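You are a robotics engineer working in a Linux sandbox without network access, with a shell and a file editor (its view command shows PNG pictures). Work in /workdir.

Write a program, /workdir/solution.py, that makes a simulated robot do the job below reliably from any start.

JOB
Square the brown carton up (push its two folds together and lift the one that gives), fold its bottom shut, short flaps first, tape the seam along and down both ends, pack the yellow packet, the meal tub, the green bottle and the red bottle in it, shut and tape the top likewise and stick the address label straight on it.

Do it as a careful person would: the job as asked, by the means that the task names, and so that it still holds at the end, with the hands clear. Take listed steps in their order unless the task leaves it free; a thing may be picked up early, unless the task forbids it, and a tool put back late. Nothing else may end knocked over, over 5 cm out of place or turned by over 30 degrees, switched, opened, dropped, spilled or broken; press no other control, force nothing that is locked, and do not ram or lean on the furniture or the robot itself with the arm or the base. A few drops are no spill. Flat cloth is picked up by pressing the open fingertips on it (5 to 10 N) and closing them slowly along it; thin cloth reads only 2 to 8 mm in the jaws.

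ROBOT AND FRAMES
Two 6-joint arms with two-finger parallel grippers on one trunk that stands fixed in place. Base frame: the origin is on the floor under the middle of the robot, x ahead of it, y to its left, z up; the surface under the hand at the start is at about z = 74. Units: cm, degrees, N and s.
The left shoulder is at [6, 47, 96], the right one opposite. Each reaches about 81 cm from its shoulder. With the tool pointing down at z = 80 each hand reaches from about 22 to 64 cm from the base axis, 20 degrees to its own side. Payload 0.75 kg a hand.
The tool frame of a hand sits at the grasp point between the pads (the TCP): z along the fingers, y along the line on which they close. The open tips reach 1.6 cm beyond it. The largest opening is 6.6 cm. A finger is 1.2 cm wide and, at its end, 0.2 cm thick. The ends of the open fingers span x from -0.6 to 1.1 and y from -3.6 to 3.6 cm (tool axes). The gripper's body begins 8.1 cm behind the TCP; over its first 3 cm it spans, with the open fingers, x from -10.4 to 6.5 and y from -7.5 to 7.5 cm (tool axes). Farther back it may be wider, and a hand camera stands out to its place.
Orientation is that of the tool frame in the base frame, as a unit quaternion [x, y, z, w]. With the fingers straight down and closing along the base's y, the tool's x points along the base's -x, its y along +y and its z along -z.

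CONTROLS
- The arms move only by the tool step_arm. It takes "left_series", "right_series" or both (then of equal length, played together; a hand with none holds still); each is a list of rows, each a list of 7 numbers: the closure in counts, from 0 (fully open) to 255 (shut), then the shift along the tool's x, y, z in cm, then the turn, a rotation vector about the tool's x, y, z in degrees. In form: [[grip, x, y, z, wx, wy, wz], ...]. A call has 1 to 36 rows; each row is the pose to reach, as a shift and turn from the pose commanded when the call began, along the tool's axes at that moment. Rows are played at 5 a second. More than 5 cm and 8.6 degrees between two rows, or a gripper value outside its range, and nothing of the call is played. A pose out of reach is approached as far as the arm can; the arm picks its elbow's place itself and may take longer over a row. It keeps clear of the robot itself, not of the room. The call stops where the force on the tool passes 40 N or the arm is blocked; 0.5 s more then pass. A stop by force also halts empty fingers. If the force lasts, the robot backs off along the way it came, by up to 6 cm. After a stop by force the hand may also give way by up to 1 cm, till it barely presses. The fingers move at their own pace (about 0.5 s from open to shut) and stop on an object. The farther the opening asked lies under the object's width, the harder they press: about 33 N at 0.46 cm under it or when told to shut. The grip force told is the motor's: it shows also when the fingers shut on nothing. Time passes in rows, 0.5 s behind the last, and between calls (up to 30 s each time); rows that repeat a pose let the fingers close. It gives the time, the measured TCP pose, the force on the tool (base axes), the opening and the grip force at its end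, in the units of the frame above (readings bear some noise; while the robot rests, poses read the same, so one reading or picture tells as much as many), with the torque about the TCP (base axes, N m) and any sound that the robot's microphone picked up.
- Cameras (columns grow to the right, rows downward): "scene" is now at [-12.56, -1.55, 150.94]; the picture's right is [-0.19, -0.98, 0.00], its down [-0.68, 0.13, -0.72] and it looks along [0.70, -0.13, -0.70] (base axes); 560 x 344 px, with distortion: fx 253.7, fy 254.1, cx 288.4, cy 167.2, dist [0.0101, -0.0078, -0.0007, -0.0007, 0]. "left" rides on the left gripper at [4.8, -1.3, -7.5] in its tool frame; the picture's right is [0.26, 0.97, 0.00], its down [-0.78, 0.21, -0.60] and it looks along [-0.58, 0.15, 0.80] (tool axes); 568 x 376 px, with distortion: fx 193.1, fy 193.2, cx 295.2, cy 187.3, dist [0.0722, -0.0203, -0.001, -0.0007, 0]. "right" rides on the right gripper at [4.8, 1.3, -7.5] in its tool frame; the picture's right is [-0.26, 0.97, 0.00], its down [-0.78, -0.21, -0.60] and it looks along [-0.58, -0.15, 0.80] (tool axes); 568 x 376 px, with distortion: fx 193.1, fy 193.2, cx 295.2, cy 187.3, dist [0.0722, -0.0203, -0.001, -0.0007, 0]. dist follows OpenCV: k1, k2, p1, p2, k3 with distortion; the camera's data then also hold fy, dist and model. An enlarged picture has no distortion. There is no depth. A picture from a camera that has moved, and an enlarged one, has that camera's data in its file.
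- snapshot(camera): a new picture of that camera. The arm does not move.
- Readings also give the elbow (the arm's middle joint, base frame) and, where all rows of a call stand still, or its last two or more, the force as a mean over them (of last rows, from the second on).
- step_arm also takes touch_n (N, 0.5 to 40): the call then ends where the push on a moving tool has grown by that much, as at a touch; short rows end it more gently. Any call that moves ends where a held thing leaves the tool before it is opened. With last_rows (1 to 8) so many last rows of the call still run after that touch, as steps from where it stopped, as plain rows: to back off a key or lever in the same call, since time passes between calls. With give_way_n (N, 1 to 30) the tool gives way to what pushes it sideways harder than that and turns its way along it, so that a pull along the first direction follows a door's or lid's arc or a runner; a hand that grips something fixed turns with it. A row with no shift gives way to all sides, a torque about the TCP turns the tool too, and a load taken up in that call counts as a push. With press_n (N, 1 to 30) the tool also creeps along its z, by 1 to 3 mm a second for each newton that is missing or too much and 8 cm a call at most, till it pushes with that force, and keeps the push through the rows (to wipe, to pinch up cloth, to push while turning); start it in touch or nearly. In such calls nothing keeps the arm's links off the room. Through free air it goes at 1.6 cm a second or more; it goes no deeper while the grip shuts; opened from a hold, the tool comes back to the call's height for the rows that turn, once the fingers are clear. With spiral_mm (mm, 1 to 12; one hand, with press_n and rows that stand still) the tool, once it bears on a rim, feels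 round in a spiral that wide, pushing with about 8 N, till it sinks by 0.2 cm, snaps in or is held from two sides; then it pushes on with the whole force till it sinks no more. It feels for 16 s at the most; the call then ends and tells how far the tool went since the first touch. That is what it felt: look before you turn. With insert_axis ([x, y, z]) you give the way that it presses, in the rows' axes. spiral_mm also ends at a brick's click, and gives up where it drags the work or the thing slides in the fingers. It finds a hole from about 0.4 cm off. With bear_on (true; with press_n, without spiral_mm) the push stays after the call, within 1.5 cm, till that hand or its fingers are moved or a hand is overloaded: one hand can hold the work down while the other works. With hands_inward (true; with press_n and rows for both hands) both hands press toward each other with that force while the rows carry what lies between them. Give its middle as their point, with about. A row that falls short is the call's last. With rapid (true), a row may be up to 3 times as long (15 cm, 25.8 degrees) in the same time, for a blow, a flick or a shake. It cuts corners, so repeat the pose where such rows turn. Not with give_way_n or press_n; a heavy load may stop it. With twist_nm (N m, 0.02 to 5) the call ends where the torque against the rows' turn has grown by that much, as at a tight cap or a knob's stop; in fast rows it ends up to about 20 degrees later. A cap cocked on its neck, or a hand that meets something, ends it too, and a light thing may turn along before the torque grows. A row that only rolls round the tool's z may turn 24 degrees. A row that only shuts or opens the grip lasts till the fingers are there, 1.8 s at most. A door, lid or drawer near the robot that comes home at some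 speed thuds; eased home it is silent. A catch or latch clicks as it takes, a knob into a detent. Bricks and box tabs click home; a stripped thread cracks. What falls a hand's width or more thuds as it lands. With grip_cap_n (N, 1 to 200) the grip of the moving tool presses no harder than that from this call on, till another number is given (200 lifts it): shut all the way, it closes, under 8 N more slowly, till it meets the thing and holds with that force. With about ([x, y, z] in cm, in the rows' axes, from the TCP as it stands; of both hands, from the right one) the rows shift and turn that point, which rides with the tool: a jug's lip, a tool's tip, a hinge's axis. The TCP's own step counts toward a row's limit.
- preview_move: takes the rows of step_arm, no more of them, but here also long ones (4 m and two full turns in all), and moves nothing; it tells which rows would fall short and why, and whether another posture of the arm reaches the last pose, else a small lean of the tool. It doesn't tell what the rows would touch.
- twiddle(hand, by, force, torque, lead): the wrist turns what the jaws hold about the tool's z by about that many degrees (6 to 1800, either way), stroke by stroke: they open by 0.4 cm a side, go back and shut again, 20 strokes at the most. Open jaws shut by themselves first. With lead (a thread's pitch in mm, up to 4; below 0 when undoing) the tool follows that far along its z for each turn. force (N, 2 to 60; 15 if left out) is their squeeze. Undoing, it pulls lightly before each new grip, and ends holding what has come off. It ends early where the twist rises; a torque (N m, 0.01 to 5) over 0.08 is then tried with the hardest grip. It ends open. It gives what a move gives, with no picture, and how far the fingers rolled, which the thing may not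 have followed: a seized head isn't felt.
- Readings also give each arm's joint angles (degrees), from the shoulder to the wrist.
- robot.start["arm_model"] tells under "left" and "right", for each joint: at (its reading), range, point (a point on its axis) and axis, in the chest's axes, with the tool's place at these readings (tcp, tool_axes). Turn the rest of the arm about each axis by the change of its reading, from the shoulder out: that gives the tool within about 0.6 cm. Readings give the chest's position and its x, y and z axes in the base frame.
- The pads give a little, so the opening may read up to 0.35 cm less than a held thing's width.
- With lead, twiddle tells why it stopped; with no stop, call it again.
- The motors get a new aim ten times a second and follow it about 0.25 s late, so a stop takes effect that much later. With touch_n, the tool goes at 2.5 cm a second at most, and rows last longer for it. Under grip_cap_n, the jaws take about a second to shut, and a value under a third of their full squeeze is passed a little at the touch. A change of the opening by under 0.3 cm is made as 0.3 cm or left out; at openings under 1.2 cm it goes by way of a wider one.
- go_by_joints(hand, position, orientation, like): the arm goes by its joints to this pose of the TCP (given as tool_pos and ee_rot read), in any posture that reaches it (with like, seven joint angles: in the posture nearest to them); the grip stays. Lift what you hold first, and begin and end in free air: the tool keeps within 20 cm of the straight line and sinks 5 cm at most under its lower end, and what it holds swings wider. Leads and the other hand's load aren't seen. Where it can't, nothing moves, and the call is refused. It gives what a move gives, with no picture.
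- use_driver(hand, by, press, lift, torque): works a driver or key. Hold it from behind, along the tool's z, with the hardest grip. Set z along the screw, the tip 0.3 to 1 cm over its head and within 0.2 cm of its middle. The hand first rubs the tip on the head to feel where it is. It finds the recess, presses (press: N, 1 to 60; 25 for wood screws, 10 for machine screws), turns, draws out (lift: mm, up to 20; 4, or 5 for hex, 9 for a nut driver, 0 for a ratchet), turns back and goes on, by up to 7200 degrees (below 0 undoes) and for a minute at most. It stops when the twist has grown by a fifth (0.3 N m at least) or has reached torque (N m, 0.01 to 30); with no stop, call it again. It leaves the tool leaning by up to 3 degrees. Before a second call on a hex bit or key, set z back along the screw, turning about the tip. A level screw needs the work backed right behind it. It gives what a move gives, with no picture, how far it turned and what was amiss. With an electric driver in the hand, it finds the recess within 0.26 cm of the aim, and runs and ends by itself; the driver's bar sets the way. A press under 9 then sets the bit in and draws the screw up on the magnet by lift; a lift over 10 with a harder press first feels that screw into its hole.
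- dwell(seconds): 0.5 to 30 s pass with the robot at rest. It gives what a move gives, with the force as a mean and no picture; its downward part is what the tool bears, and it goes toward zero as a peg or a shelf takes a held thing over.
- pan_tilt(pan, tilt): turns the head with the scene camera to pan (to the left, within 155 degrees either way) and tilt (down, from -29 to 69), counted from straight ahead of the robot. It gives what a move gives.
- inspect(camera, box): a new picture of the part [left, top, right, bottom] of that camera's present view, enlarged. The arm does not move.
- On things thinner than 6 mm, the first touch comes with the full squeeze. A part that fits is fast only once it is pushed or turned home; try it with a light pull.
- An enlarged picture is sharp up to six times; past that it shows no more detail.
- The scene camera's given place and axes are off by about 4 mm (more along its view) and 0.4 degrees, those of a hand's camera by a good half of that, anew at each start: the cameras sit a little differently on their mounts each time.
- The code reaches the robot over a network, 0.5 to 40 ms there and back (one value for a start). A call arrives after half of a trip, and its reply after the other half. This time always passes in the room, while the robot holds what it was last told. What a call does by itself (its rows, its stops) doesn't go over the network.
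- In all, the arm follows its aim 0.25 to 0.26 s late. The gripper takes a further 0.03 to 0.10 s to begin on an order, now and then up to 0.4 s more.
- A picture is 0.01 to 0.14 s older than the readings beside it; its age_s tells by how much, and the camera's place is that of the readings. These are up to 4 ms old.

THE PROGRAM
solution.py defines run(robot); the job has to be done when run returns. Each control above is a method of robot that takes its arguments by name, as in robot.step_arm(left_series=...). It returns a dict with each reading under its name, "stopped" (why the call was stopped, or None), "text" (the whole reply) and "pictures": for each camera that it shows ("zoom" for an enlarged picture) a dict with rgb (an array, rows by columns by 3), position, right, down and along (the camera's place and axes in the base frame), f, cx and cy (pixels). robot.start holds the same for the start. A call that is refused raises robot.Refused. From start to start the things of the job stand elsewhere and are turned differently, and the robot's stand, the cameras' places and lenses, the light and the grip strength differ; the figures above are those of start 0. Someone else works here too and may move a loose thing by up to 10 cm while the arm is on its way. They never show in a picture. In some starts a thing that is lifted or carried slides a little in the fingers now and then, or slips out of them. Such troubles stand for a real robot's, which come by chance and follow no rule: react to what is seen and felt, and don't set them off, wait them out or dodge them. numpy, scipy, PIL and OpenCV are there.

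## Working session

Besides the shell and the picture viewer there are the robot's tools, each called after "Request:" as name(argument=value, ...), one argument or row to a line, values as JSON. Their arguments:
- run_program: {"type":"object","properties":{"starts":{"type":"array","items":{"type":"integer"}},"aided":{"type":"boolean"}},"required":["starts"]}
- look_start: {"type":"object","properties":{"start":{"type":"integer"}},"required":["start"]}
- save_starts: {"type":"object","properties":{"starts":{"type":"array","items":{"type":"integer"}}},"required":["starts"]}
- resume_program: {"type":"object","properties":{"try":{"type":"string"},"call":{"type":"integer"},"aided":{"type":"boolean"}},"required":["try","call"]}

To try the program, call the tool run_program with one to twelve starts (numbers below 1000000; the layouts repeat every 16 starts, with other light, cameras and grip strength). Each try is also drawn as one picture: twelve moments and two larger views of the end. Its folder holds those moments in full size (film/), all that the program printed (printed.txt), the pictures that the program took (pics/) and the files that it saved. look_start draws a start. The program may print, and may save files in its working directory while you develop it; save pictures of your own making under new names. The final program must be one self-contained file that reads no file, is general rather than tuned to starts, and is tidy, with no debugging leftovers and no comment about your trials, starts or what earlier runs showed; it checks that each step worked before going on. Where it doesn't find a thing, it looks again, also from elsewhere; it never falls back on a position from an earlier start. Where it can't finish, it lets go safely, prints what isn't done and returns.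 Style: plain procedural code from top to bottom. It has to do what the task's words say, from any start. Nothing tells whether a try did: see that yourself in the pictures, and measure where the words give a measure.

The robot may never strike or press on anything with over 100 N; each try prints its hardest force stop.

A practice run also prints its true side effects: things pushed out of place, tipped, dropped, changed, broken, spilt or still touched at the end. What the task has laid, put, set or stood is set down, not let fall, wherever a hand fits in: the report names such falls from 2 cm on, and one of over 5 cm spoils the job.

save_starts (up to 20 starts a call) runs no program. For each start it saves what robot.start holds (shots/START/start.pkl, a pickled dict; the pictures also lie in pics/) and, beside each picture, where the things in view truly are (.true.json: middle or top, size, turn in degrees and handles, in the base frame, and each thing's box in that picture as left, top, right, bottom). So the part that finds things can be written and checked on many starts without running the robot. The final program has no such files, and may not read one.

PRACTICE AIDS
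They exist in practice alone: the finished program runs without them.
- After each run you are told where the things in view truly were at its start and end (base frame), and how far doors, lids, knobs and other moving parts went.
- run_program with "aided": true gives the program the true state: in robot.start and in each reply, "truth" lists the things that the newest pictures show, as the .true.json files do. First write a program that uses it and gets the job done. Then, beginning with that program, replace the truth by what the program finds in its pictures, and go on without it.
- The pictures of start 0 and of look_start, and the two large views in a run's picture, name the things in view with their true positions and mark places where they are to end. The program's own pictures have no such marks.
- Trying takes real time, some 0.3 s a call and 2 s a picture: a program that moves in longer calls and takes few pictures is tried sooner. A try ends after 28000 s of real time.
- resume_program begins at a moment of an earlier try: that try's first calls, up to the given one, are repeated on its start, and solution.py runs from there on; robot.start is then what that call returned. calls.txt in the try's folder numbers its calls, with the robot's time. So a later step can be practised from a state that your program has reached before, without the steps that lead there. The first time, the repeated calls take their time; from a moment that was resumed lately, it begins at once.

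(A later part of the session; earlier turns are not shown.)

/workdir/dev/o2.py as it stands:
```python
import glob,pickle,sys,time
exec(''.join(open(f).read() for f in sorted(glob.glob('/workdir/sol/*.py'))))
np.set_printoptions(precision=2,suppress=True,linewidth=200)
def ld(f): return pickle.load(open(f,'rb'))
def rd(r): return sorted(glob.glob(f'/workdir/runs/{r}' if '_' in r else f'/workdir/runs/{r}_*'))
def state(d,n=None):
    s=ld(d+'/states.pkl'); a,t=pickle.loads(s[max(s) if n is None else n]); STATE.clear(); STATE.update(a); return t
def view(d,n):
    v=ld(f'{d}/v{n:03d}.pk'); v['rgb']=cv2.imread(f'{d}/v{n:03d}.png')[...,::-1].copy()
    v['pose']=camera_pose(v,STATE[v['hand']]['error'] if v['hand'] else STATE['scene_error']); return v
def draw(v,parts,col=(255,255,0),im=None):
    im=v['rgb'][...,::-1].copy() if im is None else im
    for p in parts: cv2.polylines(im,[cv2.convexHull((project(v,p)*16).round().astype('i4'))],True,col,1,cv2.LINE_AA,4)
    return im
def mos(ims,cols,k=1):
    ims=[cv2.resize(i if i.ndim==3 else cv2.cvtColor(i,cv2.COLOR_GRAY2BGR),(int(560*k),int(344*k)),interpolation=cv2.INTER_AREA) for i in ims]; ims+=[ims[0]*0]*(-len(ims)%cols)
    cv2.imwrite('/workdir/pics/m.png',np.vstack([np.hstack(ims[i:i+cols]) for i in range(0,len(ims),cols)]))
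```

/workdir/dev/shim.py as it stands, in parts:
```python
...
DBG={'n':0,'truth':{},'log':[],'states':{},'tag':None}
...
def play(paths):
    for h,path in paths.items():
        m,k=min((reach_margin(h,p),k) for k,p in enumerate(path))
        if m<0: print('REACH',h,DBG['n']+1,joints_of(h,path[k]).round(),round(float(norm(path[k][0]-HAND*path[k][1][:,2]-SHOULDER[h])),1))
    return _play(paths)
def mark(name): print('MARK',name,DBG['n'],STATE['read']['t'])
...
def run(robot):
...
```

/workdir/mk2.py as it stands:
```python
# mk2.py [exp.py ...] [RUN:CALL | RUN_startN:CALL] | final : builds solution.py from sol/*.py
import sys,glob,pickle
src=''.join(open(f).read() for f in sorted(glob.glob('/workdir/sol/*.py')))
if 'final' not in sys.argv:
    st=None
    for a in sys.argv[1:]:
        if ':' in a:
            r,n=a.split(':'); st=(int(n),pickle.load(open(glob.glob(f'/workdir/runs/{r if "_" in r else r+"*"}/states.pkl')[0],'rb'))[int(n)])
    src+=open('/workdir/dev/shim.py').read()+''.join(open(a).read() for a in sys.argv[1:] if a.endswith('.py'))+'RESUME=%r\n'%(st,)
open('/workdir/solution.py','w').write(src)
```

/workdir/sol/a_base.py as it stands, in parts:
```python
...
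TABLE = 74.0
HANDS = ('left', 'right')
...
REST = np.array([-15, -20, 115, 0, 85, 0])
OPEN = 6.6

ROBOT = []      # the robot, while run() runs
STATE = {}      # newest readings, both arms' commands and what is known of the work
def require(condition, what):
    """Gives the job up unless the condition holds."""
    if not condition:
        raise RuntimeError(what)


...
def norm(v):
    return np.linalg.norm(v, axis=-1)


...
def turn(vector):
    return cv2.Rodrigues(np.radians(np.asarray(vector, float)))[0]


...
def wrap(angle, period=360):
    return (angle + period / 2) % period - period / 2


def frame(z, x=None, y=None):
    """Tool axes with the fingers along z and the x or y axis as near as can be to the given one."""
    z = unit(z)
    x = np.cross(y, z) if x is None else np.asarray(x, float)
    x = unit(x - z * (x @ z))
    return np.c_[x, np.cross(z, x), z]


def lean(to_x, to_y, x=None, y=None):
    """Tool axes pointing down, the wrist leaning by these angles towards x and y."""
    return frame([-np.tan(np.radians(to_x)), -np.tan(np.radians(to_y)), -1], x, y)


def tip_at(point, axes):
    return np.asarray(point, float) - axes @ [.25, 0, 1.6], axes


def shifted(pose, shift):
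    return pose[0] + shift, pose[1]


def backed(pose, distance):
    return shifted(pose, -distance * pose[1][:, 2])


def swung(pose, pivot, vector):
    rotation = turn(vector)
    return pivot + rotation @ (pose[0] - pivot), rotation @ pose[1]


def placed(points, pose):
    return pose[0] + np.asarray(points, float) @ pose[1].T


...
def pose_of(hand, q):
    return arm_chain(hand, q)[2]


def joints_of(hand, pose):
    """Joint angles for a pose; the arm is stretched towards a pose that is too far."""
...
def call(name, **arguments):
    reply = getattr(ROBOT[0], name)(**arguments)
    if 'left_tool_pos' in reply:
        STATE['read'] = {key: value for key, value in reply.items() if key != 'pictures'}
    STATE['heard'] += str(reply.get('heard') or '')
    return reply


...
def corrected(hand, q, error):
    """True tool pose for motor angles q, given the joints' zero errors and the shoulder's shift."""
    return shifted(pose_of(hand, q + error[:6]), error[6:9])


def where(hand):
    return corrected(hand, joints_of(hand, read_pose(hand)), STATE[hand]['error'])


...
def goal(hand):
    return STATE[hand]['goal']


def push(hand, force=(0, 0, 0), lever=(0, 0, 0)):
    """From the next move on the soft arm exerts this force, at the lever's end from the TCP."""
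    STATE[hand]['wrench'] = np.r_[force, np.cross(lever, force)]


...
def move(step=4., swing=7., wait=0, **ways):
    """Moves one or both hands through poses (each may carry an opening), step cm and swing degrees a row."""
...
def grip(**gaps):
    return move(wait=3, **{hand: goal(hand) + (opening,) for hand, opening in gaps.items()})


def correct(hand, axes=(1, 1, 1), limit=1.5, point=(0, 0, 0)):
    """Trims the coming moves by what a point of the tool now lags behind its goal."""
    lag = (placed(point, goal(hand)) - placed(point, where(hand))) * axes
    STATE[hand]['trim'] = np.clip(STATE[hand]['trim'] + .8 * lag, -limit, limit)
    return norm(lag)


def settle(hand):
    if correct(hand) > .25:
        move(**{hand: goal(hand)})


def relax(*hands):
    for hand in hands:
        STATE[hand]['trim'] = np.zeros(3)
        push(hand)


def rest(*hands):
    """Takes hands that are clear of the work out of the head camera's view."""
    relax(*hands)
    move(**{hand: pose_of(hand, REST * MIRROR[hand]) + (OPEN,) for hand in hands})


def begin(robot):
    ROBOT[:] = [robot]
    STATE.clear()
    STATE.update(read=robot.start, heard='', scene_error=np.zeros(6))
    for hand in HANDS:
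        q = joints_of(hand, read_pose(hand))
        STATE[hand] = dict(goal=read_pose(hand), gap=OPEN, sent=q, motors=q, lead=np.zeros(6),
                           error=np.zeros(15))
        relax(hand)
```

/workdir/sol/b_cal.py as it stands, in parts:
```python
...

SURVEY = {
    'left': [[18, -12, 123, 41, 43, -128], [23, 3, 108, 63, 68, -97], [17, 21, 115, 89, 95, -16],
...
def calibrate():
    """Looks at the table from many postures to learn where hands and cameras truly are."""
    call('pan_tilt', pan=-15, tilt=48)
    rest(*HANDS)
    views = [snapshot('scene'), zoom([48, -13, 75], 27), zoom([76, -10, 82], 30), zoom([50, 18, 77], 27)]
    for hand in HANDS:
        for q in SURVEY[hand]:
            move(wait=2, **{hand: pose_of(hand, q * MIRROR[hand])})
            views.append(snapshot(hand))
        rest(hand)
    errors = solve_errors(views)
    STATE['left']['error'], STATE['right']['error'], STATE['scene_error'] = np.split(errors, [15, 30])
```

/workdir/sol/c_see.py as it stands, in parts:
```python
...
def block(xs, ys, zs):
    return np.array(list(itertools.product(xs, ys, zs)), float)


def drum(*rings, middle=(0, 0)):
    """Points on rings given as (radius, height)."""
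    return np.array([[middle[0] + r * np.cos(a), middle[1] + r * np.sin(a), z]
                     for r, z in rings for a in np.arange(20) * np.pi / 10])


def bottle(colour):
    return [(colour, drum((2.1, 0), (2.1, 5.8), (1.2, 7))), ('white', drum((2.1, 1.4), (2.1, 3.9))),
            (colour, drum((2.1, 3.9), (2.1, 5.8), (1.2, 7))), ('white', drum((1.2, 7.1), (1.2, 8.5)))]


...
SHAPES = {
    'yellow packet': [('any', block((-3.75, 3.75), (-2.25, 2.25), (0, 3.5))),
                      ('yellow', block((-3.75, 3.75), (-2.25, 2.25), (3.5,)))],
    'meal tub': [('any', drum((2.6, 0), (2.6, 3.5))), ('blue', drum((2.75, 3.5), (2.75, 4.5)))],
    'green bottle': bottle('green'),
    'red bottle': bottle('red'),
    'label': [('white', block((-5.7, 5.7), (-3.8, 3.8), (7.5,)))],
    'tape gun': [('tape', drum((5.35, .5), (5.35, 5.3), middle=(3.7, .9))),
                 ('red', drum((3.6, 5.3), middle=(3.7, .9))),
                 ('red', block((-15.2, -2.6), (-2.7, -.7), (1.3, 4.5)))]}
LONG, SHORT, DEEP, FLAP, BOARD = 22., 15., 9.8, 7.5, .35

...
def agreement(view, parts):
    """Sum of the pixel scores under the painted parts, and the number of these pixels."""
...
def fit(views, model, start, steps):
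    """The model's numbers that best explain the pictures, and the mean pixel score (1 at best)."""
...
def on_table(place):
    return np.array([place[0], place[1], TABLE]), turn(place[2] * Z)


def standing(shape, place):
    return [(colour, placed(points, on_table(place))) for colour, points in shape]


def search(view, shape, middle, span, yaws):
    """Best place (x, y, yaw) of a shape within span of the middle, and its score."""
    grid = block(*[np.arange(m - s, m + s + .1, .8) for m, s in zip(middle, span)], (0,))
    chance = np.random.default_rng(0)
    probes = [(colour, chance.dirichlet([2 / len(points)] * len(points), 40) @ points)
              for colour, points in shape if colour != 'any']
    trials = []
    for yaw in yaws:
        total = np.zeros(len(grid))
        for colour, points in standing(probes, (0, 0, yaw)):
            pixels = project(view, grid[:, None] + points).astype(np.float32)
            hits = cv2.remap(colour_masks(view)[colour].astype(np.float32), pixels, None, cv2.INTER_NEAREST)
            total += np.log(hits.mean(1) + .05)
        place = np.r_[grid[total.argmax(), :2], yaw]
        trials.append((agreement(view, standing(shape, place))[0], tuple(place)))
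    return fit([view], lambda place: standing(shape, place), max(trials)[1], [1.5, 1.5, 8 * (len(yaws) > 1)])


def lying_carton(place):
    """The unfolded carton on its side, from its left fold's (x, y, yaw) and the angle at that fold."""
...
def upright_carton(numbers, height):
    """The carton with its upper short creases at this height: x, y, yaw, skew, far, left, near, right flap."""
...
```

```bash
cd /workdir && for r in 015 016 017 020 021; do echo "## $r"; head -c 1900 runs/${r}_*/out.txt | cut -c1-190; done
```

```text
## 015
STOP 26 row 11 (left hand): touch
STOP 27 row 10 (right hand): touch
 l [45.19  0.39 75.32] e[-1.2  0.2  0. ] F[1. 0. 1.] r [ 45.79 -39.58  76.06] e[-0.6 -0.1  0. ] F[ 1. -1.  2.]
(2.0, [46.3, -12.4, 74.2], -90.0, 0) l [45.8  -0.71 75.58] e[0.3 1.5 0.3] F[2. 6. 2.] r [ 46.   -39.33  76.02] e[-0.2 -2.3 -0. ] F[  1. -10.   5.]
(2.0, [46.3, -12.4, 74.2], -90.0, 0) l [45.86 -0.7  75.57] e[1.3 2.4 0.2] F[ 1. 12.  8.] r [ 45.99 -39.29  75.97] e[-0.  -3.3 -0.1] F[  1. -15.   5.]
(2.0, [46.4, -12.4, 74.2], -91.0, 0) l [46.05 -0.73 75.6 ] e[2.4 3.2 0.3] F[ 1. 16.  9.] r [ 46.3  -39.37  76.02] e[ 0.5 -4.4 -0. ] F[  4. -19.   3.]
(2.0, [46.4, -12.5, 74.2], -91.0, 0) l [46.15 -0.77 75.61] e[3.4 4.1 0.3] F[-5. 24. 14.] r [ 46.47 -39.44  76.  ] e[ 0.9 -5.5 -0.1] F[  3. -24.   5.]
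STOP 34 row 3 (right hand): the arm was blocked (hand on something outside)
(2.0, [46.6, -12.5, 74.2], -92.0, 0) l [46.35 -0.7  75.62] e[0. 0. 0.] F[-0.  0. -0.] r [ 46.56 -39.46  76.05] e[0. 0. 0.] F[-2. -0.  0.]
 35 bt=0 bw=178 fb=0 ft=0 lb=0 lt=0 lw=2 rb=0 rw=2 ton [46.6, -12.5, 74.2] y-92 t0
real 29
## 016
STOP 26 row 12 (left hand): touch
STOP 27 row 9 (right hand): touch
 l [45.24  0.34 75.33] e[-1.1  0.1  0. ] F[2. 1. 1.] r [ 45.77 -39.6   76.08] e[-0.6 -0.1  0. ] F[-1.  2.  1.]
MARK t 28 48.8
(2.0, [46.2, -12.4, 74.2], -90.0, 0) l [45.7  -0.68 75.58] e[0.1 1.4 0.2] F[-7. 12.  6.] r [ 45.97 -39.37  76.03] e[-0.1 -2.2 -0. ] F[  2. -10.   4.]
(2.0, [46.3, -12.4, 74.2], -90.0, 0) l [45.92 -0.71 75.6 ] e[1.  2.2 0.3] F[-6. 14.  8.] r [ 45.95 -39.32  75.99] e[ 0.1 -2.9 -0.1] F[  4. -14.   2.]
(2.6, [46.2, -12.4, 74.2], -91.0, 0) l [45.96 -0.71 75.61] e[1.  2.2 0.3] F[-6. 15.  7.] r [ 45.7  -39.23  76.42] e[-0.1 -2.8 -0.7] F[  5. -12.  -5.]
(6.2, [46.2, -12.4, 74.2], -91.0, 0) l [45.97 -0.71 75.61] e[1.  2.2 0.3] F[-4. 14.  6.] r [ 45.6  -39.14  77.35] e[-0.2 -2.8 -0.7] F[  4. -11.  -5.]
(6.5, [46.2, -12.4, 74.2], -92.0, 0) l [46.11 -0.7  75.63] e[1.9 3.  0.3] F[-7. 20.  9.] r [ 45.49 -39.11  77.42] e[-0.  -3.5 -0.7] F[  6. -16.  -3.]
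(6.5, [46.3, -12.4, 74.2], -93.0, 0) l [46.35 -0.73 75.63] e[2.8 3.7 0.3] F[-8. 25. 12.] r [ 45.35 -39.09  77.43] e[ 0.1 -4.3 -0.6] F[  5. -19.  -3.]
(6.2, [46.5, -12.4, 74.2], -93.0, 0) l [46.61 -0.72 75.64] e[3.8 4.6 0.3] F[-10.  29.  13.] r [ 45.2  -39.07  77.33] e[ 0.3 -5.1 -0.8] F[  4. -23.  -2.]
 40 bt=0 bw=173 fb=0 lb=0 lt=0 lw=6 rb=0 rt=0 rw=6 ton [46.5, -12.4, 74.2] y-93 t0
real 44
## 017
(7.0, [47.3, -12.8, 75.7], -93.0, 8) l [47.43 -1.08 75.58] e[1.8 2.3 0.2] F[9. 3. 5.] r [ 46.26 -38.95  82.45] e[-0.2 -3.1 -0.9] F[ -2. -12.  -4.]
(56.8, [47.3, -13.0, 74.2], -92.0, 0) l [47.14 -1.07 75.37] e[1.3 1.7 0. ] F[12. -4.  1.] r [ 46.74 -33.2   88.2 ] e[ 0.2 -2.1 -0.2] F[-2. -8.  1.]
(89.2, [47.2, -13.0, 74.3], -92.0, 1) l [47.09 -1.05 75.37] e[1.2 1.7 0. ] F[ 9. -0.  0.] r [ 46.84 -25.51  90.8 ] e[ 0.3 -1.5  0.7] F[-6. -8.  8.]
MARK s90 33 61.1
(89.2, [47.2, -13.0, 74.3], -92.0, 1) l [47.08 -1.04 75.38] e[1.2 1.7 0. ] F[ 8. -0. -1.] r [ 46.85 -25.5   90.8 ] e[ 0.4 -1.5  0.7] F[-6. -7.  8.]
(81.1, [47.2, -13.0, 74.3], -92.0, 0) l [47.04 -1.05 75.38] e[1.2 1.7 0. ] F[ 6. -0.  0.] r [ 46.83 -27.55  90.57] e[ 0.3 -0.5  0.4] F[ 6. -1.  6.]
(69.9, [47.1, -13.0, 74.2], -92.0, 0) l [46.99 -1.11 75.39] e[1.1 1.7 0.1] F[7. 1. 1.] r [ 46.51 -30.29  89.87] e[ 0.  -0.3 -0.3] F[ 8.  0. -1.]
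(69.9, [46.9, -13.2, 74.2], -92.0, 0) l [46.74 -1.26 75.37] e[0.9 1.5 0. ] F[5. 2. 0.] r [ 46.47 -30.38  89.88] e[-0.  -0.4 -0.3] F[ 6.  1. -0.]
(94.7, [47.5, -13.6, 74.3], -91.0, 1) l [47.18 -0.64 75.34] e[1.3 2.1 0. ] F[ 3. 10.  3.] r [ 47.33 -24.72  90.79] e[ 0.8 -3.3  0.9] F[-10. -18.  15.]
(92.9, [47.4, -13.6, 74.3], -91.0, 1) l [46.98 -0.89 75.36] e[1.1 1.9 0. ] F[3. 4. 2.] r [ 47.16 -25.1   90.88] e[ 0.7 -0.7  1. ] F[ 5. -1. 11.]
(81.4, [47.1, -13.5, 74.3], -90.0, 1) l [46.28 -1.53 75.37] e[0.4 1.2 0. ] F[3. 2. 0.] r [ 47.01 -27.88  90.69] e[ 0.5 -0.5  0.8] F[ 8. -1.  8.]
(81.1, [47.1, -13.5, 74.3], -90.0, 1) l [46.25 -1.55 75.37] e[0.4 1.2 0. ] F[2. 3. 2.] r [ 46.93 -27.95  90.65] e[ 0.4 -0.5  0.7] F[ 5. -1.  8.]
(124.7, [47.2, -18.3, 75.1], -93.0, 5) l [47.32 -0.43 75.38] e[1.5 2.3 0. ] F[4. 4. 4.] r [ 47.03 -22.47  89.27] e[ 0.5 -2.6 -0.3] F[-6. -7.  1.]
(126.2, [46.7, -20.1, 75.1], -89.0, 5) l [45.7  -1.89 75.38] e[-0.1  0.9  0. ] F[ 1.  2. -0.] r [ 46.61 -23.17  89.39] e[ 
## 020
(90.2, [46.8, -12.8, 74.2], -90.0, 1) l [44.73 -0.1  82.51] e[-1.1 -0.3 -0.8] F[ 8. -8. -4.] r [ 46.7  -25.    90.86] e[ 0.2 -1.   0.7] F[-3. -4.  7.]
(90.4, [46.8, -12.8, 74.2], -90.0, 1) l [44.98  7.81 98.15] e[-0.9 -0.4 -1.2] F[-1.  0. -4.] r [ 46.7  -24.95  90.86] e[ 0.2 -0.9  0.7] F[-3. -4.  6.]
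(108.8, [46.8, -12.8, 74.3], -90.0, 1) l [44.96  7.83 98.2 ] e[-0.9 -0.4 -1.1] F[-0.  1. -5.] r [ 46.63 -20.2   90.14] e[ 0.1 -0.3  0.9] F[-3. -2.  8.]
(128.2, [46.6, -12.3, 74.2], -91.0, 0) l [44.97  7.83 98.27] e[-0.9 -0.4 -1.1] F[ 0. -1. -4.] r [ 46.21 -16.16  86.59] e[-0.3 -0.8 -0. ] F[-6. -5.  1.]
(135.0, [47.6, -9.6, 74.2], -92.0, 0) l [44.99  7.85 98.33] e[-0.9 -0.4 -1. ] F[-0. -0. -3.] r [ 47.34 -12.99  84.78] e[ 0.8 -1.   2.1] F[ -9. -11.  20.]
STOP 39 row 3 (right hand): the force on the tool passed its limit at 40 N (the readings are from after the stop)
(135.0, [48.4, -8.1, 74.2], -92.0, 0) l [45.01  7.88 98.35] e[-0.8 -0.3 -1. ] F[-2.  1. -0.] r [ 48.11 -11.61  84.78] e[0. 0. 0.] F[-2. -2.  2.]
(127.2, [47.8, -7.1, 74.2], -93.0, 0) l [45.02  7.88 98.35] e[-0.8 -0.3 -1. ] F[-0.  0.  0.] r [ 46.69 -12.34  85.23] e[ 0.2 -0.  -0.6] F[ 7.  4. -3.]
(99.1, [48.0, -5.6, 74.2], -92.0, 0) l [45.02  7.87 98.35] e[-0.8 -0.4 -1. ] F[-1.  1.  0.] r [ 46.54 -15.65  90.39] e[ 0.   0.3 -0.5] F[ 9.  4. -2.]
(85.7, [48.0, -5.6, 74.2], -92.0, 0) l [45.02  7.87 98.35] e[-0.8 -0.4 -1. ] F[-1.  0. -0.] r [ 46.48 -21.36  94.23] e[-0.   0.2 -0.4] F[ 9.  4. -0.]
(85.7, [48.0, -5.6, 74.2], -92.0, 0) l [45.02  7.87 98.35] e[-0.8 -0.4 -1. ] F[-1.  0. -1.] r [ 46.21 -26.39  99.76] e[-0.3  0.2 -0.9] F[-1.  0. -4.]
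(85.7, [48.0, -5.6, 74.2], -92.0, 0) l [45.03  7.87 98.35] e[-0.8 -0.4 -1. ] F[-1. -0.  0.] r [ 46.32 -26.43 100.12] e[-0.2  0.2 -0.5] F[ 1.  0. -2.]
 46 bb=0 bt=0 bw=94 fb=1 lb=0 lt=0 lw=85 rb=0 rt=0 rw=85 ton [48.0, -5.6, 74.2] y-92 t0
MARK tube 46 86.8
real 30
## 021
 r 49 p [31.24 -6.86 90.56] e [ 0.64 -0.36  0.26] er [ 0.1 -0.7 -0.3] F [0.2, -6.1, 3.1] gap 3.98
 r 50 p [43.72 -6.72 90.48] e [ 0.12 -0.22  0.18] er [ 0.2 -0.4 -0.5] F [-4.5, -6.8, 2.2] gap 3.98
 r 51 p [43.72 -6.62 90.34] e [ 0.12 -0.12  0.04] er [-0.2 -0.4 -0.2] F [-2.5, -6.0, 2.5] gap 0.27
 51 bb=0 bt=0 bw=94 fb=1 lb=0 lt=0 lw=85 rb=0 rt=0 rw=85 ton [48.6, -5.3, 74.5] y-90 t1
 r 53 p [42.39 -9.47 99.08] e [-0.21  0.03 -1.42] er [-1.4  0.4 -0.1] F [-0.9, 0.3, -5.8] gap 0.27
 53 bb=0 bt=0 bw=98 fb=1 lb=0 lw=81 rb=0 rt=0 rw=81 ton [34.3, -7.4, 84.9] y-91 t49
 r 55 p [ 49.93 -12.1   95.06] e [-0.07 -0.1   0.06] er [-0.5 -0.2 -0.6] F [-12.1, -10.1, -5.6] gap 0.27
 55 bb=0 bt=0 bw=98 fb=1 lb=0 lw=81 rb=0 rt=0 rw=81 ton [34.9, -9.8, 88.8] y-92 t88
 r 57 p [ 50.21 -11.86  92.62] e [0.21 0.14 0.92] er [ 0.3 -0.8 -0.3] F [8.4, 7.0, 10.6] gap 0.29
 57 bb=0 bt=0 bw=97 fb=1 lb=0 lw=82 rb=0 rt=0 rw=82 ton [35.0, -9.5, 86.9] y-92 t90
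 58 bb=0 bt=0 bw=97 fb=1 lb=0 lw=82 rb=0 rt=0 rw=82 ton [35.0, -9.5, 86.9] y-92 t90
 60 bb=0 bt=0 bw=101 fb=1 lb=0 lw=78 rb=-1 rt=0 rw=78 ton [35.5, -17.2, 86.9] y-126 t90
 61 bb=0 bt=0 bw=101 fb=1 lb=0 lw=78 rb=-1 rt=0 rw=78 ton [35.5, -17.2, 86.9] y-126 t90
MARK up 61 110.3
real 35
```

```bash
cd /workdir && cat dev/dry.py | cut -c1-250; for r in 043 044; do echo "## $r"; head -c 2600 runs/${r}_*/out.txt | cut -c1-170; done
```

```text
# kinematic dry run of solution.py: reach + hand-hand clearance + table clearance
import os,builtins; src=open('/workdir/solution.py').read(); os.makedirs('/tmp/dry',exist_ok=True); os.chdir('/tmp/dry')
exec(src)
from scipy.spatial import cKDTree
def print(*a):
    if a and str(a[0]) in('REACH','MARK'): builtins.print(*a)
def zoom(*a,**k): S['n']+=1
def snap(*a,**k): S['n']+=1
def hzoom(*a,**k): S['n']+=2
def tr(*a): pass
gun=tr
def bx(x,y,z): return np.stack(np.meshgrid(*[np.linspace(*r,int(abs(r[1]-r[0])/1.)+2) for r in(x,y,z)]),-1).reshape(-1,3)
def cloud(h,g):
    P=[bx((-3,3),(-6,6),(-10,-8.1)),bx((-10.4,-6),(-2.2,2.2),(-14,-10.5)),bx((-6,3),(-2.5,2.5),(-16,-12)),bx((-2.5,2.5),(-3,3),(-22,-10)),bx((4.5,6.5),(-2,2),(-9.5,-7.5))]
    for t in np.linspace(0,1,10):
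        for s in(1,-1): P.append(bx((-.4-2.6*t,.9+2.1*t),(s*g/2,s*(g/2+.3+3.5*t)),(1.6-9*t,1.6-9*t)))
    return np.vstack(P)
class Fake:
    start={}
    def __getattr__(s,name):
        def f(**kw):
            r=dict(S['last']); P={}
            for h in SH:
                p,R=S['cmd'][h]; P[h]=[(p,R,S['grip'][h])]
                if name=='go_by_joints' and kw['hand']==h: P[h]=[(np.array(kw['position']),Ro.from_quat(kw['orientation']).as_matrix(),S['grip'][h])]
                if h+'_series' in kw:
                    P[h]+=[(p+R@w[1:4],R@Ro.from_rotvec(w[4:],degrees=True).as_matrix(),w[0]) for w in kw[h+'_series']]
                    for a,b in zip(P[h],P[h][1:]):
                        if np.linalg.norm(a[0]-b[0])>5 or np.linalg.norm(rv(a[1].T@b[1]))>8.6: builtins.print('TOO LONG',h,S['n']+1)
                r[h+'_tool_pos']=P[h][-1][0]; r[h+'_ee_rot']=Ro.from_matrix(P[h][-1][1]).as_quat()
            d=zm=99
            for i in range(max(map(len,P.values()))-1,-1,-3):
                Q=[]
                for h in SH:
                    p,R,g=P[h][min(i,len(P[h])-1)]; Q.append(p+cloud(h,max(0,6.6-g*.0268))@R.T)
                d=min(d,cKDTree(Q[0]).query(Q[1],distance_upper_bound=5)[0].min()); zm=min(zm,np.vstack(Q)[:,2].min()-74)
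            if d<2.5 or zm<.5: builtins.print('CLEAR',S['n']+1,'hands',round(d,1),'table',round(zm,1))
            return r
        return f
m0=main
def main(): S['dry']=1; m0()
run(Fake())
## 043
50 60 bb=0 bw=95 fb=-1 ft=0 lb=43 lt=0 lw=84 rb=0 rw=84 ton [47.5, -5.1, 87.3] y135 t91
 r 60 p [ 48.03 -13.72  97.04] e [ 0.14 -0.    0.53] er [ 0.8 -0.4  0. ] F [1.4, 0.6, 3.0] gap 0.3
rel 63 bb=0 bw=97 fb=-1 ft=1 lb=19 lt=0 lw=83 rb=0 rw=83 ton [47.6, -5.3, 86.9] y134 t90
50 67 bb=-2 bw=95 fb=-1 ft=1 lb=19 lw=84 rb=46 rt=0 rw=84 ton [48.0, -3.9, 86.9] y141 t88
 r 67 p [39.02 -3.82 96.54] e [0.19 0.18 0.75] er [ 0.2 -1.6 -0.2] F [1.6, 0.3, 4.3] gap 0.27
rel 70 bb=-1 bt=0 bw=97 fb=-1 lb=19 lw=82 rb=20 rt=0 rw=82 ton [47.8, -3.9, 86.9] y140 t90
MARK broken 70 137.0
REACH right -10 72 None
45 74 bb=-3 bw=97 fb=-1 lb=30 lt=0 lw=82 rb=44 rt=0 rw=82 ton [47.5, -3.6, 86.9] y141 t90
 l [37.86  0.6  96.29] e[-1.5 -0.2 -0.2] F[-6. 11.  6.] r [ 51.97 -13.31  96.58] e[ 1.5 -1.6 -0.1] F[14.  4.  3.]
95 75 bb=-1 bw=92 fb=-1 lb=82 lt=0 lw=87 rb=93 rt=0 rw=87 ton [47.6, -3.6, 86.9] y141 t90
 l [39.28 -0.7  93.89] e[-1.  -0.7  1.2] F[ 0. -2.  9.] r [ 51.34 -12.6   94.09] e[ 1.7 -1.6  1.1] F[ 8. -1.  8.]
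pinched 77 bb=-1 bw=88 fb=-1 ft=-1 lb=93 lt=0 lw=91 rb=103 rw=91 ton [45.7, -3.9, 86.9] y138 t90
 l [40.1   0.24 93.  ] e[-1.3 -0.9  0.1] F[ 2. -7.  5.] r [ 48.65 -13.41  93.51] e[ 0.7 -0.1  0.5] F[7. 4. 5.]
MARK pin 77 150.6
48 78 bb=-1 bw=90 fb=40 lb=95 lt=0 lw=89 rb=98 rt=0 rw=89 ton [45.9, -3.2, 86.9] y140 t90
 l [39.36 -0.14 93.27] e[-1.7 -0.9  0.6] F[-6.  6. 11.] r [ 48.33 -13.22  93.43] e[0.4 0.1 0.4] F[4. 2. 4.]
 82 bb=-1 bw=89 fb=43 ft=1 lb=86 lw=90 rb=95 rt=0 rw=90 ton [45.9, -3.3, 86.9] y140 t90
40 83 bb=13 bw=89 fb=45 ft=11 lb=86 lw=90 rb=94 rt=0 rw=90 ton [47.9, -1.4, 86.8] y144 t89
 l [41.09  1.23 93.27] e[-0.   0.4  0.6] F[1. 4. 8.] r [ 41.02 -15.17  98.14] e[-0.1 -0.8 -0. ] F[ -9. -11.   0.]
95 84 bb=8 bt=-1 bw=89 fb=47 ft=18 lb=86 lw=90 rb=92 rw=90 ton [49.7, 0.8, 86.5] y151 t88
 l [42.66  2.64 93.04] e[1.6 1.9 0.4] F[3. 8. 6.] r [ 42.64 -14.24  93.67] e[ 0.4 -1.2  0.4] F[ -4. -10.   6.]
MARK one 85 163.8
out 87 bb=4 bt=0 bw=88 fb=27 lb=80 lw=91 rb=88 rt=0 rw=91 ton [39.0, 4.9, 87.6] y-172 t91
 l [32.41  1.39 96.05] e[ 0.1  0.2 -1.3] F[ 2. -7. -2.] r [ 42.55 -13.5   93.59] e[ 0.3 -0.5  0.4] F[-2. -4.  0.]
 89 bb=3 bt=0 bw=88 fb=21 lb=78 lt=0 lw=91 rb=85 rw=91 ton [38.5, 4.9, 86.9] y-170 t90
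50 90 bb=5 bt=5 bw=88 fb=24 lb=79 lw=91 rb=86 rt=0 rw=91 ton [38.9, 3.8, 86.9] y-169 t90
 l [34.1  -1.5  98.02] e[-0.3  0.6  0.7] F[-7. 16. 10.] r [ 43.13 -14.2   93.5 ] e[ 0.9 -1.2  0.3] F[-1. -7.  4.]
100 91 bb=5 bt=11 bw=88 fb=32 lb=81 lw=91 rb=87 rt=0 rw=91 ton [39.2, 2.8, 86.9] y-168 t90
 l [34.5  -3.18 97.65] e[ 0.  -0.1  4.5] F[-7. 12. 30.] r [ 43.88 -15.17  9
## 044
 81 bb=-1 bw=89 fb=43 ft=1 lb=86 lw=90 rb=95 rt=0 rw=90 ton [45.9, -3.3, 86.9] y140 t90
20 84 bb=12 bw=89 fb=44 ft=2 lb=86 lw=90 rb=94 rt=0 rw=90 ton [47.0, -2.1, 86.9] y143 t90
 l [40.3   0.61 93.38] e[-0.2  0.6  0.1] F[-2. 12.  5.] r [ 39.3  -15.12  99.62] e[-0.2 -0.7 -0.1] F[-10.  -9.  -2.]
50 87 bb=49 bw=90 fb=47 ft=0 lb=86 lw=89 rb=91 rt=0 rw=89 ton [47.1, -2.0, 86.9] y146 t90
 l [40.12  0.18 93.52] e[2.3 2.3 0.3] F[ 2. 15.  7.] r [ 41.23 -12.84  97.78] e[ 0.2 -1.1  0.2] F[-10. -11.   3.]
95 91 bb=90 bw=91 fb=48 ft=-3 lb=90 lw=88 rb=90 rt=0 rw=88 ton [46.1, -2.5, 86.9] y150 t90
 l [38.95 -0.7  93.57] e[1.4 1.5 0.8] F[ 2.  4. 10.] r [ 41.61 -12.2   94.83] e[1.  0.  2.3] F[ 2. -2. 18.]
MARK one 92 167.5
out 95 bb=90 bt=4 bw=92 fb=23 lb=90 lt=0 lw=87 rb=90 rw=87 ton [45.8, -2.3, 86.9] y153 t90
 l [ 30.58   2.62 100.15] e[-0.6 -0.4 -0.8] F[ 4. -8. -1.] r [ 41.54 -11.95  94.88] e[0.9 0.3 2.3] F[ 1.  0. 15.]
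 97 bb=90 bt=3 bw=92 fb=23 lb=90 lt=0 lw=87 rb=90 rw=87 ton [45.8, -2.2, 86.9] y153 t90
50 100 bb=90 bt=3 bw=92 fb=42 lb=90 lt=0 lw=87 rb=90 rw=87 ton [45.8, -2.3, 86.9] y153 t90
 l [38.21 -4.88 97.63] e[ 0.6  1.1 -0.8] F[-4. 13.  1.] r [ 41.54 -11.95  94.87] e[0.9 0.3 2.3] F[ 1. -2. 16.]
100 104 bb=90 bt=4 bw=92 fb=90 lb=90 lw=87 rb=90 rt=0 rw=87 ton [45.8, -2.3, 86.9] y153 t90
 l [35.24 -7.32 94.42] e[-1.  -1.4  2.5] F[ 2. -6. 15.] r [ 41.52 -11.98  94.86] e[0.9 0.2 2.3] F[ 1. -1. 15.]
 106 bb=90 bt=6 bw=92 fb=90 lb=90 lw=87 rb=90 rt=0 rw=87 ton [45.8, -2.7, 86.9] y152 t90
 l 106 p [35.41 -7.15 94.41] e [-0.83 -1.22  2.48] er [-2.  -0.5 -0.7] F [3.7, -4.0, 15.1] gap 6.59
MARK shut 107 185.8
real 67
```

```bash
cd /workdir && python3 - <<'E'
s=open('sol/c_see.py').read()
s=s.replace("""    'label': [('white', block((-5.7, 5.7), (-3.8, 3.8), (7.5,)))],
""","""    'label': [('dark', block((-2.8, 8.4), (-6, 6), (0, 7.4))), ('white', block((-5.7, 5.7), (-3.8, 3.8), (7.5,)))],
    'flat carton': [('card', block((-12.6, 12.6), (-37.1, .1), (.2, 1)))],
""")
s=s.replace("""LONG, SHORT, DEEP""","""YAWS = {'yellow packet': range(0, 180, 30), 'label': range(-60, 61, 15), 'flat carton': range(-60, 61, 10),
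        'tape gun': range(-90, 91, 12)}
LONG, SHORT, DEEP""")
s=s.replace("""def search(view, shape, middle, span, yaws):
    \"\"\"Best place (x, y, yaw) of a shape within span of the middle, and its score.\"\"\"
""","""def search(view, name, middle, span):
    \"\"\"Best place (x, y, yaw) of a thing within span of the middle, and its score.\"\"\"
    shape, yaws = SHAPES[name], YAWS.get(name, [0])
""")
s=s.replace("""    return [(colour, drum((2.1, 0), (2.1, 5.8), (1.2, 7))), ('white', drum((2.1, 1.4), (2.1, 3.9))),""","""    return [(colour, drum((2.1, 0), (2.1, 5.8), (1.2, 7))), ('any', drum((2.1, 1.4), (2.1, 3.9))),""")
s+='''def find(name):
    """Place of a thing on the table, by the head camera; turns the head if it is not seen at once."""
    for pan in (PAN, PAN + 30, PAN - 30):
        if pan != PAN:
            call('pan_tilt', pan=pan, tilt=TILT)
        place, _ = search(snapshot('scene'), name, (47, -21), (24, 60))
        size = max(norm(points).max() for _, points in SHAPES[name])
        view = zoom(placed(SHAPES[name][0][1].mean(0), on_table(place)), min(12 + size, 29))
        place, score = fit([view], lambda p: standing(SHAPES[name], p), place, [1, 1, 4 * (name in YAWS)])
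        if pan != PAN:
            call('pan_tilt', pan=PAN, tilt=TILT)
            snapshot('scene')
        if score > .2:
            return place
    require(False, f'the {name} was not found')


def hover(hand, name, pose_over):
    """Brings the hand to pose_over(place) and returns the place once the hand's camera confirms it."""
    place = find(name)
    for _ in range(6):
        travel(hand, pose_over(place))
        seen, score = search(snapshot(hand), name, place[:2], (13, 13))
        if score < .2:
            withdraw(hand)
            seen = find(name)
        elif norm(seen[:2] - place[:2]) < 1.5 and abs(wrap(seen[2] - place[2], 180)) < 15:
            return seen
        place = seen
    require(False, f'the {name} could not be approached')


def see_lying(guess):
    view = zoom(placed([0, -15, 7], on_table(guess)), 32)
    return max((fit([view], lying_carton, np.r_[guess[:3], angle], [2, 4, 5, 10]) for angle in (2, 85)),
               key=lambda found: agreement(view, lying_carton(found[0]))[0])[0]


def see_box(flaps=None, steps=(1.5, 1.5, 5, 4)):
    """Updates the standing carton's place; its flaps are about as given (far, left, near, right)."""
    box, height = STATE['box'], STATE['height']
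    view = zoom([box[0], box[1], (TABLE + height) / 2 + 3], 32)
    start = np.r_[box[:4], box[4:] if flaps is None else flaps]
    start, _ = fit([view], lambda n: upright_carton(n, height), start, [*steps, 0, 0, 0, 0])
    STATE['box'], score = fit([view], lambda n: upright_carton(n, height), start, [.5, .5, 2, steps[3] / 2, 6, 6, 6, 6])
    require(score > .3, 'the carton is not standing as it should')


def box_frame():
    """Origin in the middle between the upper short creases, x along the seam."""
    return shifted(on_table(STATE['box']), (STATE['height'] - TABLE) * Z)


def on_box(point, axes):
    """Pose with the fingertips at a point of the box frame, the axes given in that frame too."""
    return tip_at(placed(point, box_frame()), box_frame()[1] @ axes)


'''
open('sol/c_see.py','w').write(s)
s=open('sol/b_cal.py').read()
s=s.replace("pan=-15, tilt=48","pan=PAN, tilt=TILT").replace("SURVEY = {","PAN, TILT = -15, 48\nSURVEY = {")
open('sol/b_cal.py','w').write(s)
s=open('sol/a_base.py').read()
s=s.replace('''def begin(robot):''','''def travel(hand, pose, over=None):
    """Moves a free hand to the pose, crossing the table no lower than the given height."""
    over = STATE['clear'] if over is None else over
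    relax(hand)
    way = [shifted(end, (over - end[0][2]) * Z) for end in (goal(hand), pose) if end[0][2] < over]
    far = norm((goal(hand)[0] - pose[0])[:2]) > 12
    require(move(wait=1, **{hand: way * far + [pose]}), 'an arm met something on its way')


def withdraw(hand):
    travel(hand, shifted(goal(hand), max(STATE['clear'] - goal(hand)[0][2], 0) * Z))
    rest(hand)


def steer(steps, swing=5., down=.7):
    """Moves loaded hands through steps ({hand: pose}), making up for their lag after each."""
    for step in steps:
        move(1, swing, **step)
        for hand in step:
            correct(hand, limit=3)
            STATE[hand]['trim'][2] = np.clip(STATE[hand]['trim'][2], -down, 1.5)


def begin(robot):''').replace("heard='', scene_error","heard='', clear=TABLE + 14, scene_error").replace("OPEN = 6.6\n","OPEN = 6.6\nDOWN = np.diag([-1., 1, -1])\n")
open('sol/a_base.py','w').write(s)
E
cat > sol/d_carton.py <<'E'
# ---------------------------------------------------------------- squaring the carton up

FOLD_SPOT = np.array([47, -8, 0])       # where the flat carton's left fold is brought: x, y, yaw
BOX_SPOT = np.array([42.5, -12, -5])    # where the carton stands to be shut and taped


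def carried(pose, place, target):
    """The pose after what lies at place (x, y, yaw) has been moved to the target."""
    origin = on_table(place)[0]
    return shifted(swung(pose, origin, (target[2] - place[2]) * Z), on_table(target)[0] - origin)


def slide_flat_carton():
    """Slides the flat carton to where both hands have room at its folds, and returns its place."""
    for _ in range(4):
        place = find('flat carton')
        if (abs(place - FOLD_SPOT) < [3, 2.5, 7]).all():
            return place
        spot = tip_at(placed([0, -18.5, 1.1], on_table(place)), turn(place[2] * Z) @ DOWN)
        travel('right', shifted(spot, 3 * Z) + (OPEN,))
        move(1, right=spot)
        push('right', -8 * Z)
        move(wait=1, right=spot)
        move(1.2, 2, right=carried(spot, place, FOLD_SPOT + .1 * (FOLD_SPOT - place)))
        relax('right')
        move(1, right=shifted(where('right'), 3 * Z))
        withdraw('right')
    require(False, 'the flat carton could not be slid into place')


def square_up():
    """Pushes the folds together, lifts the right one and rolls it past square so that it stays."""
    place = slide_flat_carton()
    table = on_table(place)
    along = table[1][:, 1]

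    def left(out, up):
        return tip_at(placed([0, out, up], table), table[1] @ lean(0, 40, x=-X))

    def right(angle, radius=SHORT, up=0.):
        point = -LONG * Y + turn(-angle * X) @ [0, -radius, 0] + up * Z
        return tip_at(placed(point, table), table[1] @ lean(0, -30, y=-X))

    move(left=[left(0, 18) + (0,), left(1.5, 3)], right=[right(0, 17, 18) + (OPEN,), right(0, 17, 3)])
    for hand in HANDS:
        correct(hand)
    move(1, left=left(1.5, 0), right=right(0, 17, .2))
    push('left', -3 * Z)
    push('right', -2 * Z)
    move(.5, left=left(-2.6, 0), right=right(0, 12.4, .2))
    sh('pressed'); tr()
    push('right')
    for a in (0,30,60):
      move(1, right=[shifted(right(angle, up=1), np.interp(angle, [30, 90], [2.8, 0]) * along)
                   for angle in range(a+4, a+31, 4)]); sh(); tr()
    relax('left')
    move(2, left=[left(2, 1), left(8, 20)])
    rest('left')
    move(right=[right(angle, 14.6) for angle in range(95, 141, 5)], wait=1); sh(); tr()
    move(right=[right(angle, 14.6 + (140 - angle) / 20) for angle in range(135, 64, -5)])
    withdraw('right')
    return see_lying(place)


def stand_up(place):
    """Takes the lying tube by its upper sheet and stands it on its top flaps."""
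    table, angle = on_table(place), np.radians(place[3])
    pinch = (placed([.6 - DEEP / 2, -LONG / 2 - SHORT * np.cos(angle), SHORT * np.sin(angle) + .55], table),
             table[1] @ frame(X, x=-Y))
    travel('right', shifted(backed(pinch, 11), [0, -8, 10]) + (5,))
    move(right=backed(pinch, 11.5))
    settle('right')
    move(2, right=pinch)
    sh('pinch'); tr()
    grip(right=0)
    if gap('right') < .15:
        grip(right=5)
        move(2, right=backed(pinch, 11.5))
        withdraw('right')
        return False
    standing_at = placed([0, -SHORT / 2, DEEP + FLAP], on_table(BOX_SPOT))

    def lifted(share):
        pitch = np.radians(90 * share)
        point = pinch[0] + share * (np.r_[BOX_SPOT[:2] + [9, -2], 0] - pinch[0])
        point[2] = TABLE + 15.6 * np.cos(pitch) + 17.3 * np.sin(pitch) + 3
        return point, turn(place[2] * (1 - share) * Z) @ turn(90 * share * Y) @ frame(X, x=-Y)

    way = [lifted(share) for share in np.linspace(0, 1, 13)]
    middle = np.r_[BOX_SPOT[:2] + [1.5, -2], 0]
    way += [swung(way[-1], middle, -yaw * Z) for yaw in range(6, 91, 6)]
    down = standing_at, turn(BOX_SPOT[2] * Z) @ DOWN
    move(right=way + [shifted(down, 2 * Z)], wait=1)
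    sh('over'); tr()
    correct('right')
    move(.5, right=down, wait=1)
    sh('down'); tr()
    grip(right=3)
    move(2, right=shifted(down, 12 * Z))
    STATE.update(box=np.r_[BOX_SPOT, 0, 0, 0, 0, 0], height=TABLE + 17.8, clear=TABLE + 29)
    rest('right')
    see_box()
    return True


E
cat > sol/f_tape.py <<'E'
# ---------------------------------------------------------------- the tape gun

GUN_GRIP = np.array([-3.8, -1.7, 2.4])      # in the frame of the lying gun, from the table
GUN_ROLLER = np.array([14.2, -5.05, 2.9])
GUN_NOSE = np.array([14.2, -6.25, 0])
GUN_ASIDE = np.array([48, -67, -12])
GUN_BENCH = np.array([48, -52, 0])


def gun_grip(place):
    return placed(GUN_GRIP, on_table(place)), turn(place[2] * Z) @ DOWN


def grip_gun():
    """Grips the lying gun by its handle and returns where it lies."""
    for _ in range(3):
        place = hover('right', 'tape gun', lambda place: shifted(gun_grip(place), 11 * Z) + (OPEN,))
        pose = gun_grip(place)
        move(right=shifted(pose, 4.5 * Z) + (5.5,))
        settle('right')
        move(1, right=pose)
        settle('right')
        grip(right=0)
        if 1.8 < gap('right') < 2.6:
            return place
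        grip(right=OPEN)
        withdraw('right')
    require(False, 'the tape gun could not be gripped')


def slide_gun(place):
    """Slides the gripped gun over the table."""
    move(1, right=shifted(goal('right'), .8 * Z))
    move(2, 4, right=shifted(gun_grip(place), .8 * Z))
    move(1, right=gun_grip(place))


def release_gun():
    grip(right=5.5)
    move(2, right=shifted(goal('right'), 8 * Z))
    withdraw('right')


E
cat >> dev/shim.py <<'E'
def tbox():
    T=DBG['truth']; w=[T[k] for k in('brown carton','brown carton back wall','brown carton left wall','brown carton right wall') if k in T]
    if len(w)<4: w=w[:2]*2
    a,b=sorted((w[:2],w[2:]),key=lambda p:-min(e['n'] for e in p))[0]
    c=(np.array(a['centre'])+b['centre'])/2; d=np.array(a['centre'])-b['centre']
    yaw=a['yaw'] if a is w[0] else np.degrees(np.arctan2(d[1],d[0])); return np.r_[c[:2],wrap(yaw,180)],DBG['n']-min(a['n'],b['n'])
_see_box=see_box
def see_box(*a,**k):
    try: return _see_box(*a,**k)
    finally:
        if DBG['truth']: t,age=tbox(); tr(f"see {STATE['box'][:4].round(1)}{STATE['box'][4:].round().astype(int)} err{(STATE['box'][:3]-t).round(1)}"+'old'*(age>0))
        else: print('see',DBG['n'],STATE['box'].round(1))
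TN={'label':'address label','tape gun':'red tape gun'}
_hover=hover
def hover(hand,name,*a):
    p=_hover(hand,name,*a); e=DBG['truth'].get(TN.get(name,name))
    print('hover',DBG['n'],name,p.round(1),*(['err',(p[:2]-e['centre'][:2]).round(1),round(wrap(p[2]-e['yaw'],90))*(name in YAWS)] if e else [])); return p
E
cat > dev/dry2.py <<'E'
# kinematic dry run of solution.py (new stack)
import os,builtins,sys; src=open('/workdir/solution.py').read(); os.makedirs('/tmp/dry',exist_ok=True); os.chdir('/tmp/dry')
exec(src)
def print(*a):
    if a and (str(a[0]) in('REACH','MARK') or 'Error' in str(a[0])): builtins.print(*a)
def tr(*a): pass
sh=tr
PL={'tape gun':[51,-46,10],'flat carton':[47,-8,0],'label':[58,18,0],'yellow packet':[48,30,70],'meal tub':[40,18,0],'green bottle':[48,22,0],'red bottle':[52,12,0]}
def find(n): return np.array(PL[n],float)
def search(v,n,*a): return find(n),1
def snapshot(*a): DBG['n']+=1
zoom=snapshot
def see_lying(g): DBG['n']+=1; return np.r_[g[:3]+[0,2,0],86]
def see_box(*a,**k): DBG['n']+=1
def gap(h): return .3 if STATE[h]['gap']<.1 and not any('gun' in f.name or 'tape' in f.name for f in traceback.extract_stack()) else 2.2
def bx(x,y,z): return np.stack(np.meshgrid(*[np.linspace(*r,int(abs(r[1]-r[0])/1.)+2) for r in(x,y,z)]),-1).reshape(-1,3)
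def cloud(g):
    P=[bx((-3,3),(-6,6),(-10,-8.1)),bx((-10.4,-6),(-2.2,2.2),(-13,-10)),bx((-6,3),(-2.5,2.5),(-16,-12)),bx((-2.5,2.5),(-3,3),(-22,-10)),bx((4.5,6.5),(-2,2),(-9.5,-7.5))]
    for t in np.linspace(0,1,10):
        for s in(1,-1): P.append(bx((-.4-2.6*t,.9+2.1*t),(s*g/2,s*(g/2+.3+3.5*t)),(1.6-9*t,1.6-9*t)))
    return np.vstack(P)
class Fake:
    start={}
    def __getattr__(s,name):
        def f(**kw):
            r=dict(STATE['read'],stopped=None,text='',truth=None); P={}
            if name!='step_arm': return r
            for h in HANDS:
                p,R=pose_of(h,STATE[h]['sent'])
                P[h]=[(p+R@w[1:4],R@turn(w[4:]),w[0]) for w in kw[h+'_series']]
                r[h+'_tool_pos']=P[h][-1][0]; r[h+'_ee_rot']=Rotation.from_matrix(P[h][-1][1]).as_quat()
            d=zm=99
            for i in range(len(P[h])-1,-1,-3):
                Q=[placed(cloud(6.6*(1-P[h][i][2]/255)),corrected(h,joints_of(h,P[h][i]),STATE[h]['error'])) for h in HANDS]
                d=min(d,cKDTree(Q[0]).query(Q[1],distance_upper_bound=5)[0].min()); zm=min(zm,np.vstack(Q)[:,2].min()-74)
            if d<2.5 or zm<-.3: builtins.print('CLEAR',DBG['n']+1,[f'{f.name}:{f.lineno}' for f in traceback.extract_stack() if f.name not in('play','move','run','main','<module>','call','f')],'hands',round(d,1),'table',round(zm,1))
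            return r
        return f
run(Fake())
E
sed -i "s/if m<0: print('REACH',h,DBG\['n'\]+1,/if m<0: print('REACH',h,DBG['n']+1,[f'{f.name}:{f.lineno}' for f in traceback.extract_stack() if f.name not in('play','move','grip')][-1],/" dev/shim.py
cat > dev/x2.py <<'E'
def main():
    STATE['clear']=TABLE+14
    STATE['home']=grip_gun(); slide_gun(GUN_ASIDE); release_gun(); mark('parked')
    p=square_up(); print(p); tr(); mark('tube')
    stand_up(p); mark('up')
E
python3 mk2.py dev/x2.py 050_start0:44 && python3 dev/dry2.py
```

```text
Traceback (most recent call last):
  File "<string>", line 865, in run
  File "<string>", line 888, in main
  File "<string>", line 791, in grip_gun
  File "<string>", line 884, in hover
  File "<string>", line 633, in hover
  File "<string>", line 292, in travel
TypeError: can't multiply sequence by non-int of type 'numpy.bool'
```

```bash
cd /workdir && sed -i 's/{hand: way \* far + \[pose\]}/{hand: (way if far else []) + [pose]}/' sol/a_base.py && python3 mk2.py dev/x2.py 050_start0:44 && python3 dev/dry2.py; python3 -c "
exec(open('dev/o2.py').read()); print(pose_of('right',REST))"
```

```text
MARK parked 57 78.5
REACH left 60 square_up:719 [-47.  79.  21. -33.  54. -33.] 60.4
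CLEAR 60 ['square_up:719'] hands 99 table -0.6
REACH left 64 square_up:726 [-46.  72.  35. -37.  48. -27.] 59.2
MARK tube 70 78.5
MARK up 82 78.5
(array([ 30.37, -53.53, 103.64]), array([[-0.97,  0.26, -0.  ],
       [ 0.26,  0.97,  0.  ],
       [ 0.  ,  0.  , -1.  ]]))
```

```bash
cd /workdir && python3 -c "
exec(open('dev/o2.py').read())
for x in (44,45):
  for a in (0,-15,-25):
    print(x,a,joints_of('left',tip_at([x,-10,74],lean(a,40,x=-X))))
"
```

```text
44 0 [-48.44  67.28  45.38 -39.27  42.35 -24.67]
44 -15 [-51.99  61.05  59.13 -34.23  24.06 -29.16]
44 -25 [-54.78  59.06  64.74 -18.92  13.24 -45.25]
45 0 [-47.7   69.49  40.8  -38.    44.64 -26.05]
45 -15 [-51.18  62.45  56.16 -33.22  25.75 -29.83]
45 -25 [-53.92  60.21  62.25 -19.43  14.73 -44.24]
```

```bash
cd /workdir && sed -i 's/FOLD_SPOT = np.array(\[47, -8, 0\])/FOLD_SPOT = np.array([44, -7, 0])/; s/lean(0, 40, x=-X))/lean(-12, 40, x=-X))/; s/< \[3, 2.5, 7\]/< [2.5, 2.5, 7]/' sol/d_carton.py && python3 mk2.py dev/x2.py 050_start0:44 && python3 dev/dry2.py
```

```text
MARK parked 57 78.5
CLEAR 60 ['square_up:702', 'slide_flat_carton:692'] hands 99 table -0.4
CLEAR 67 ['square_up:702', 'slide_flat_carton:692'] hands 99 table -0.4
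CLEAR 74 ['square_up:702', 'slide_flat_carton:692'] hands 99 table -0.4
CLEAR 81 ['square_up:702', 'slide_flat_carton:692'] hands 99 table -0.4
Traceback (most recent call last):
  File "<string>", line 865, in run
  File "<string>", line 889, in main
  File "<string>", line 702, in square_up
  File "<string>", line 697, in slide_flat_carton
  File "<string>", line 34, in require
RuntimeError: the flat carton could not be slid into place
```

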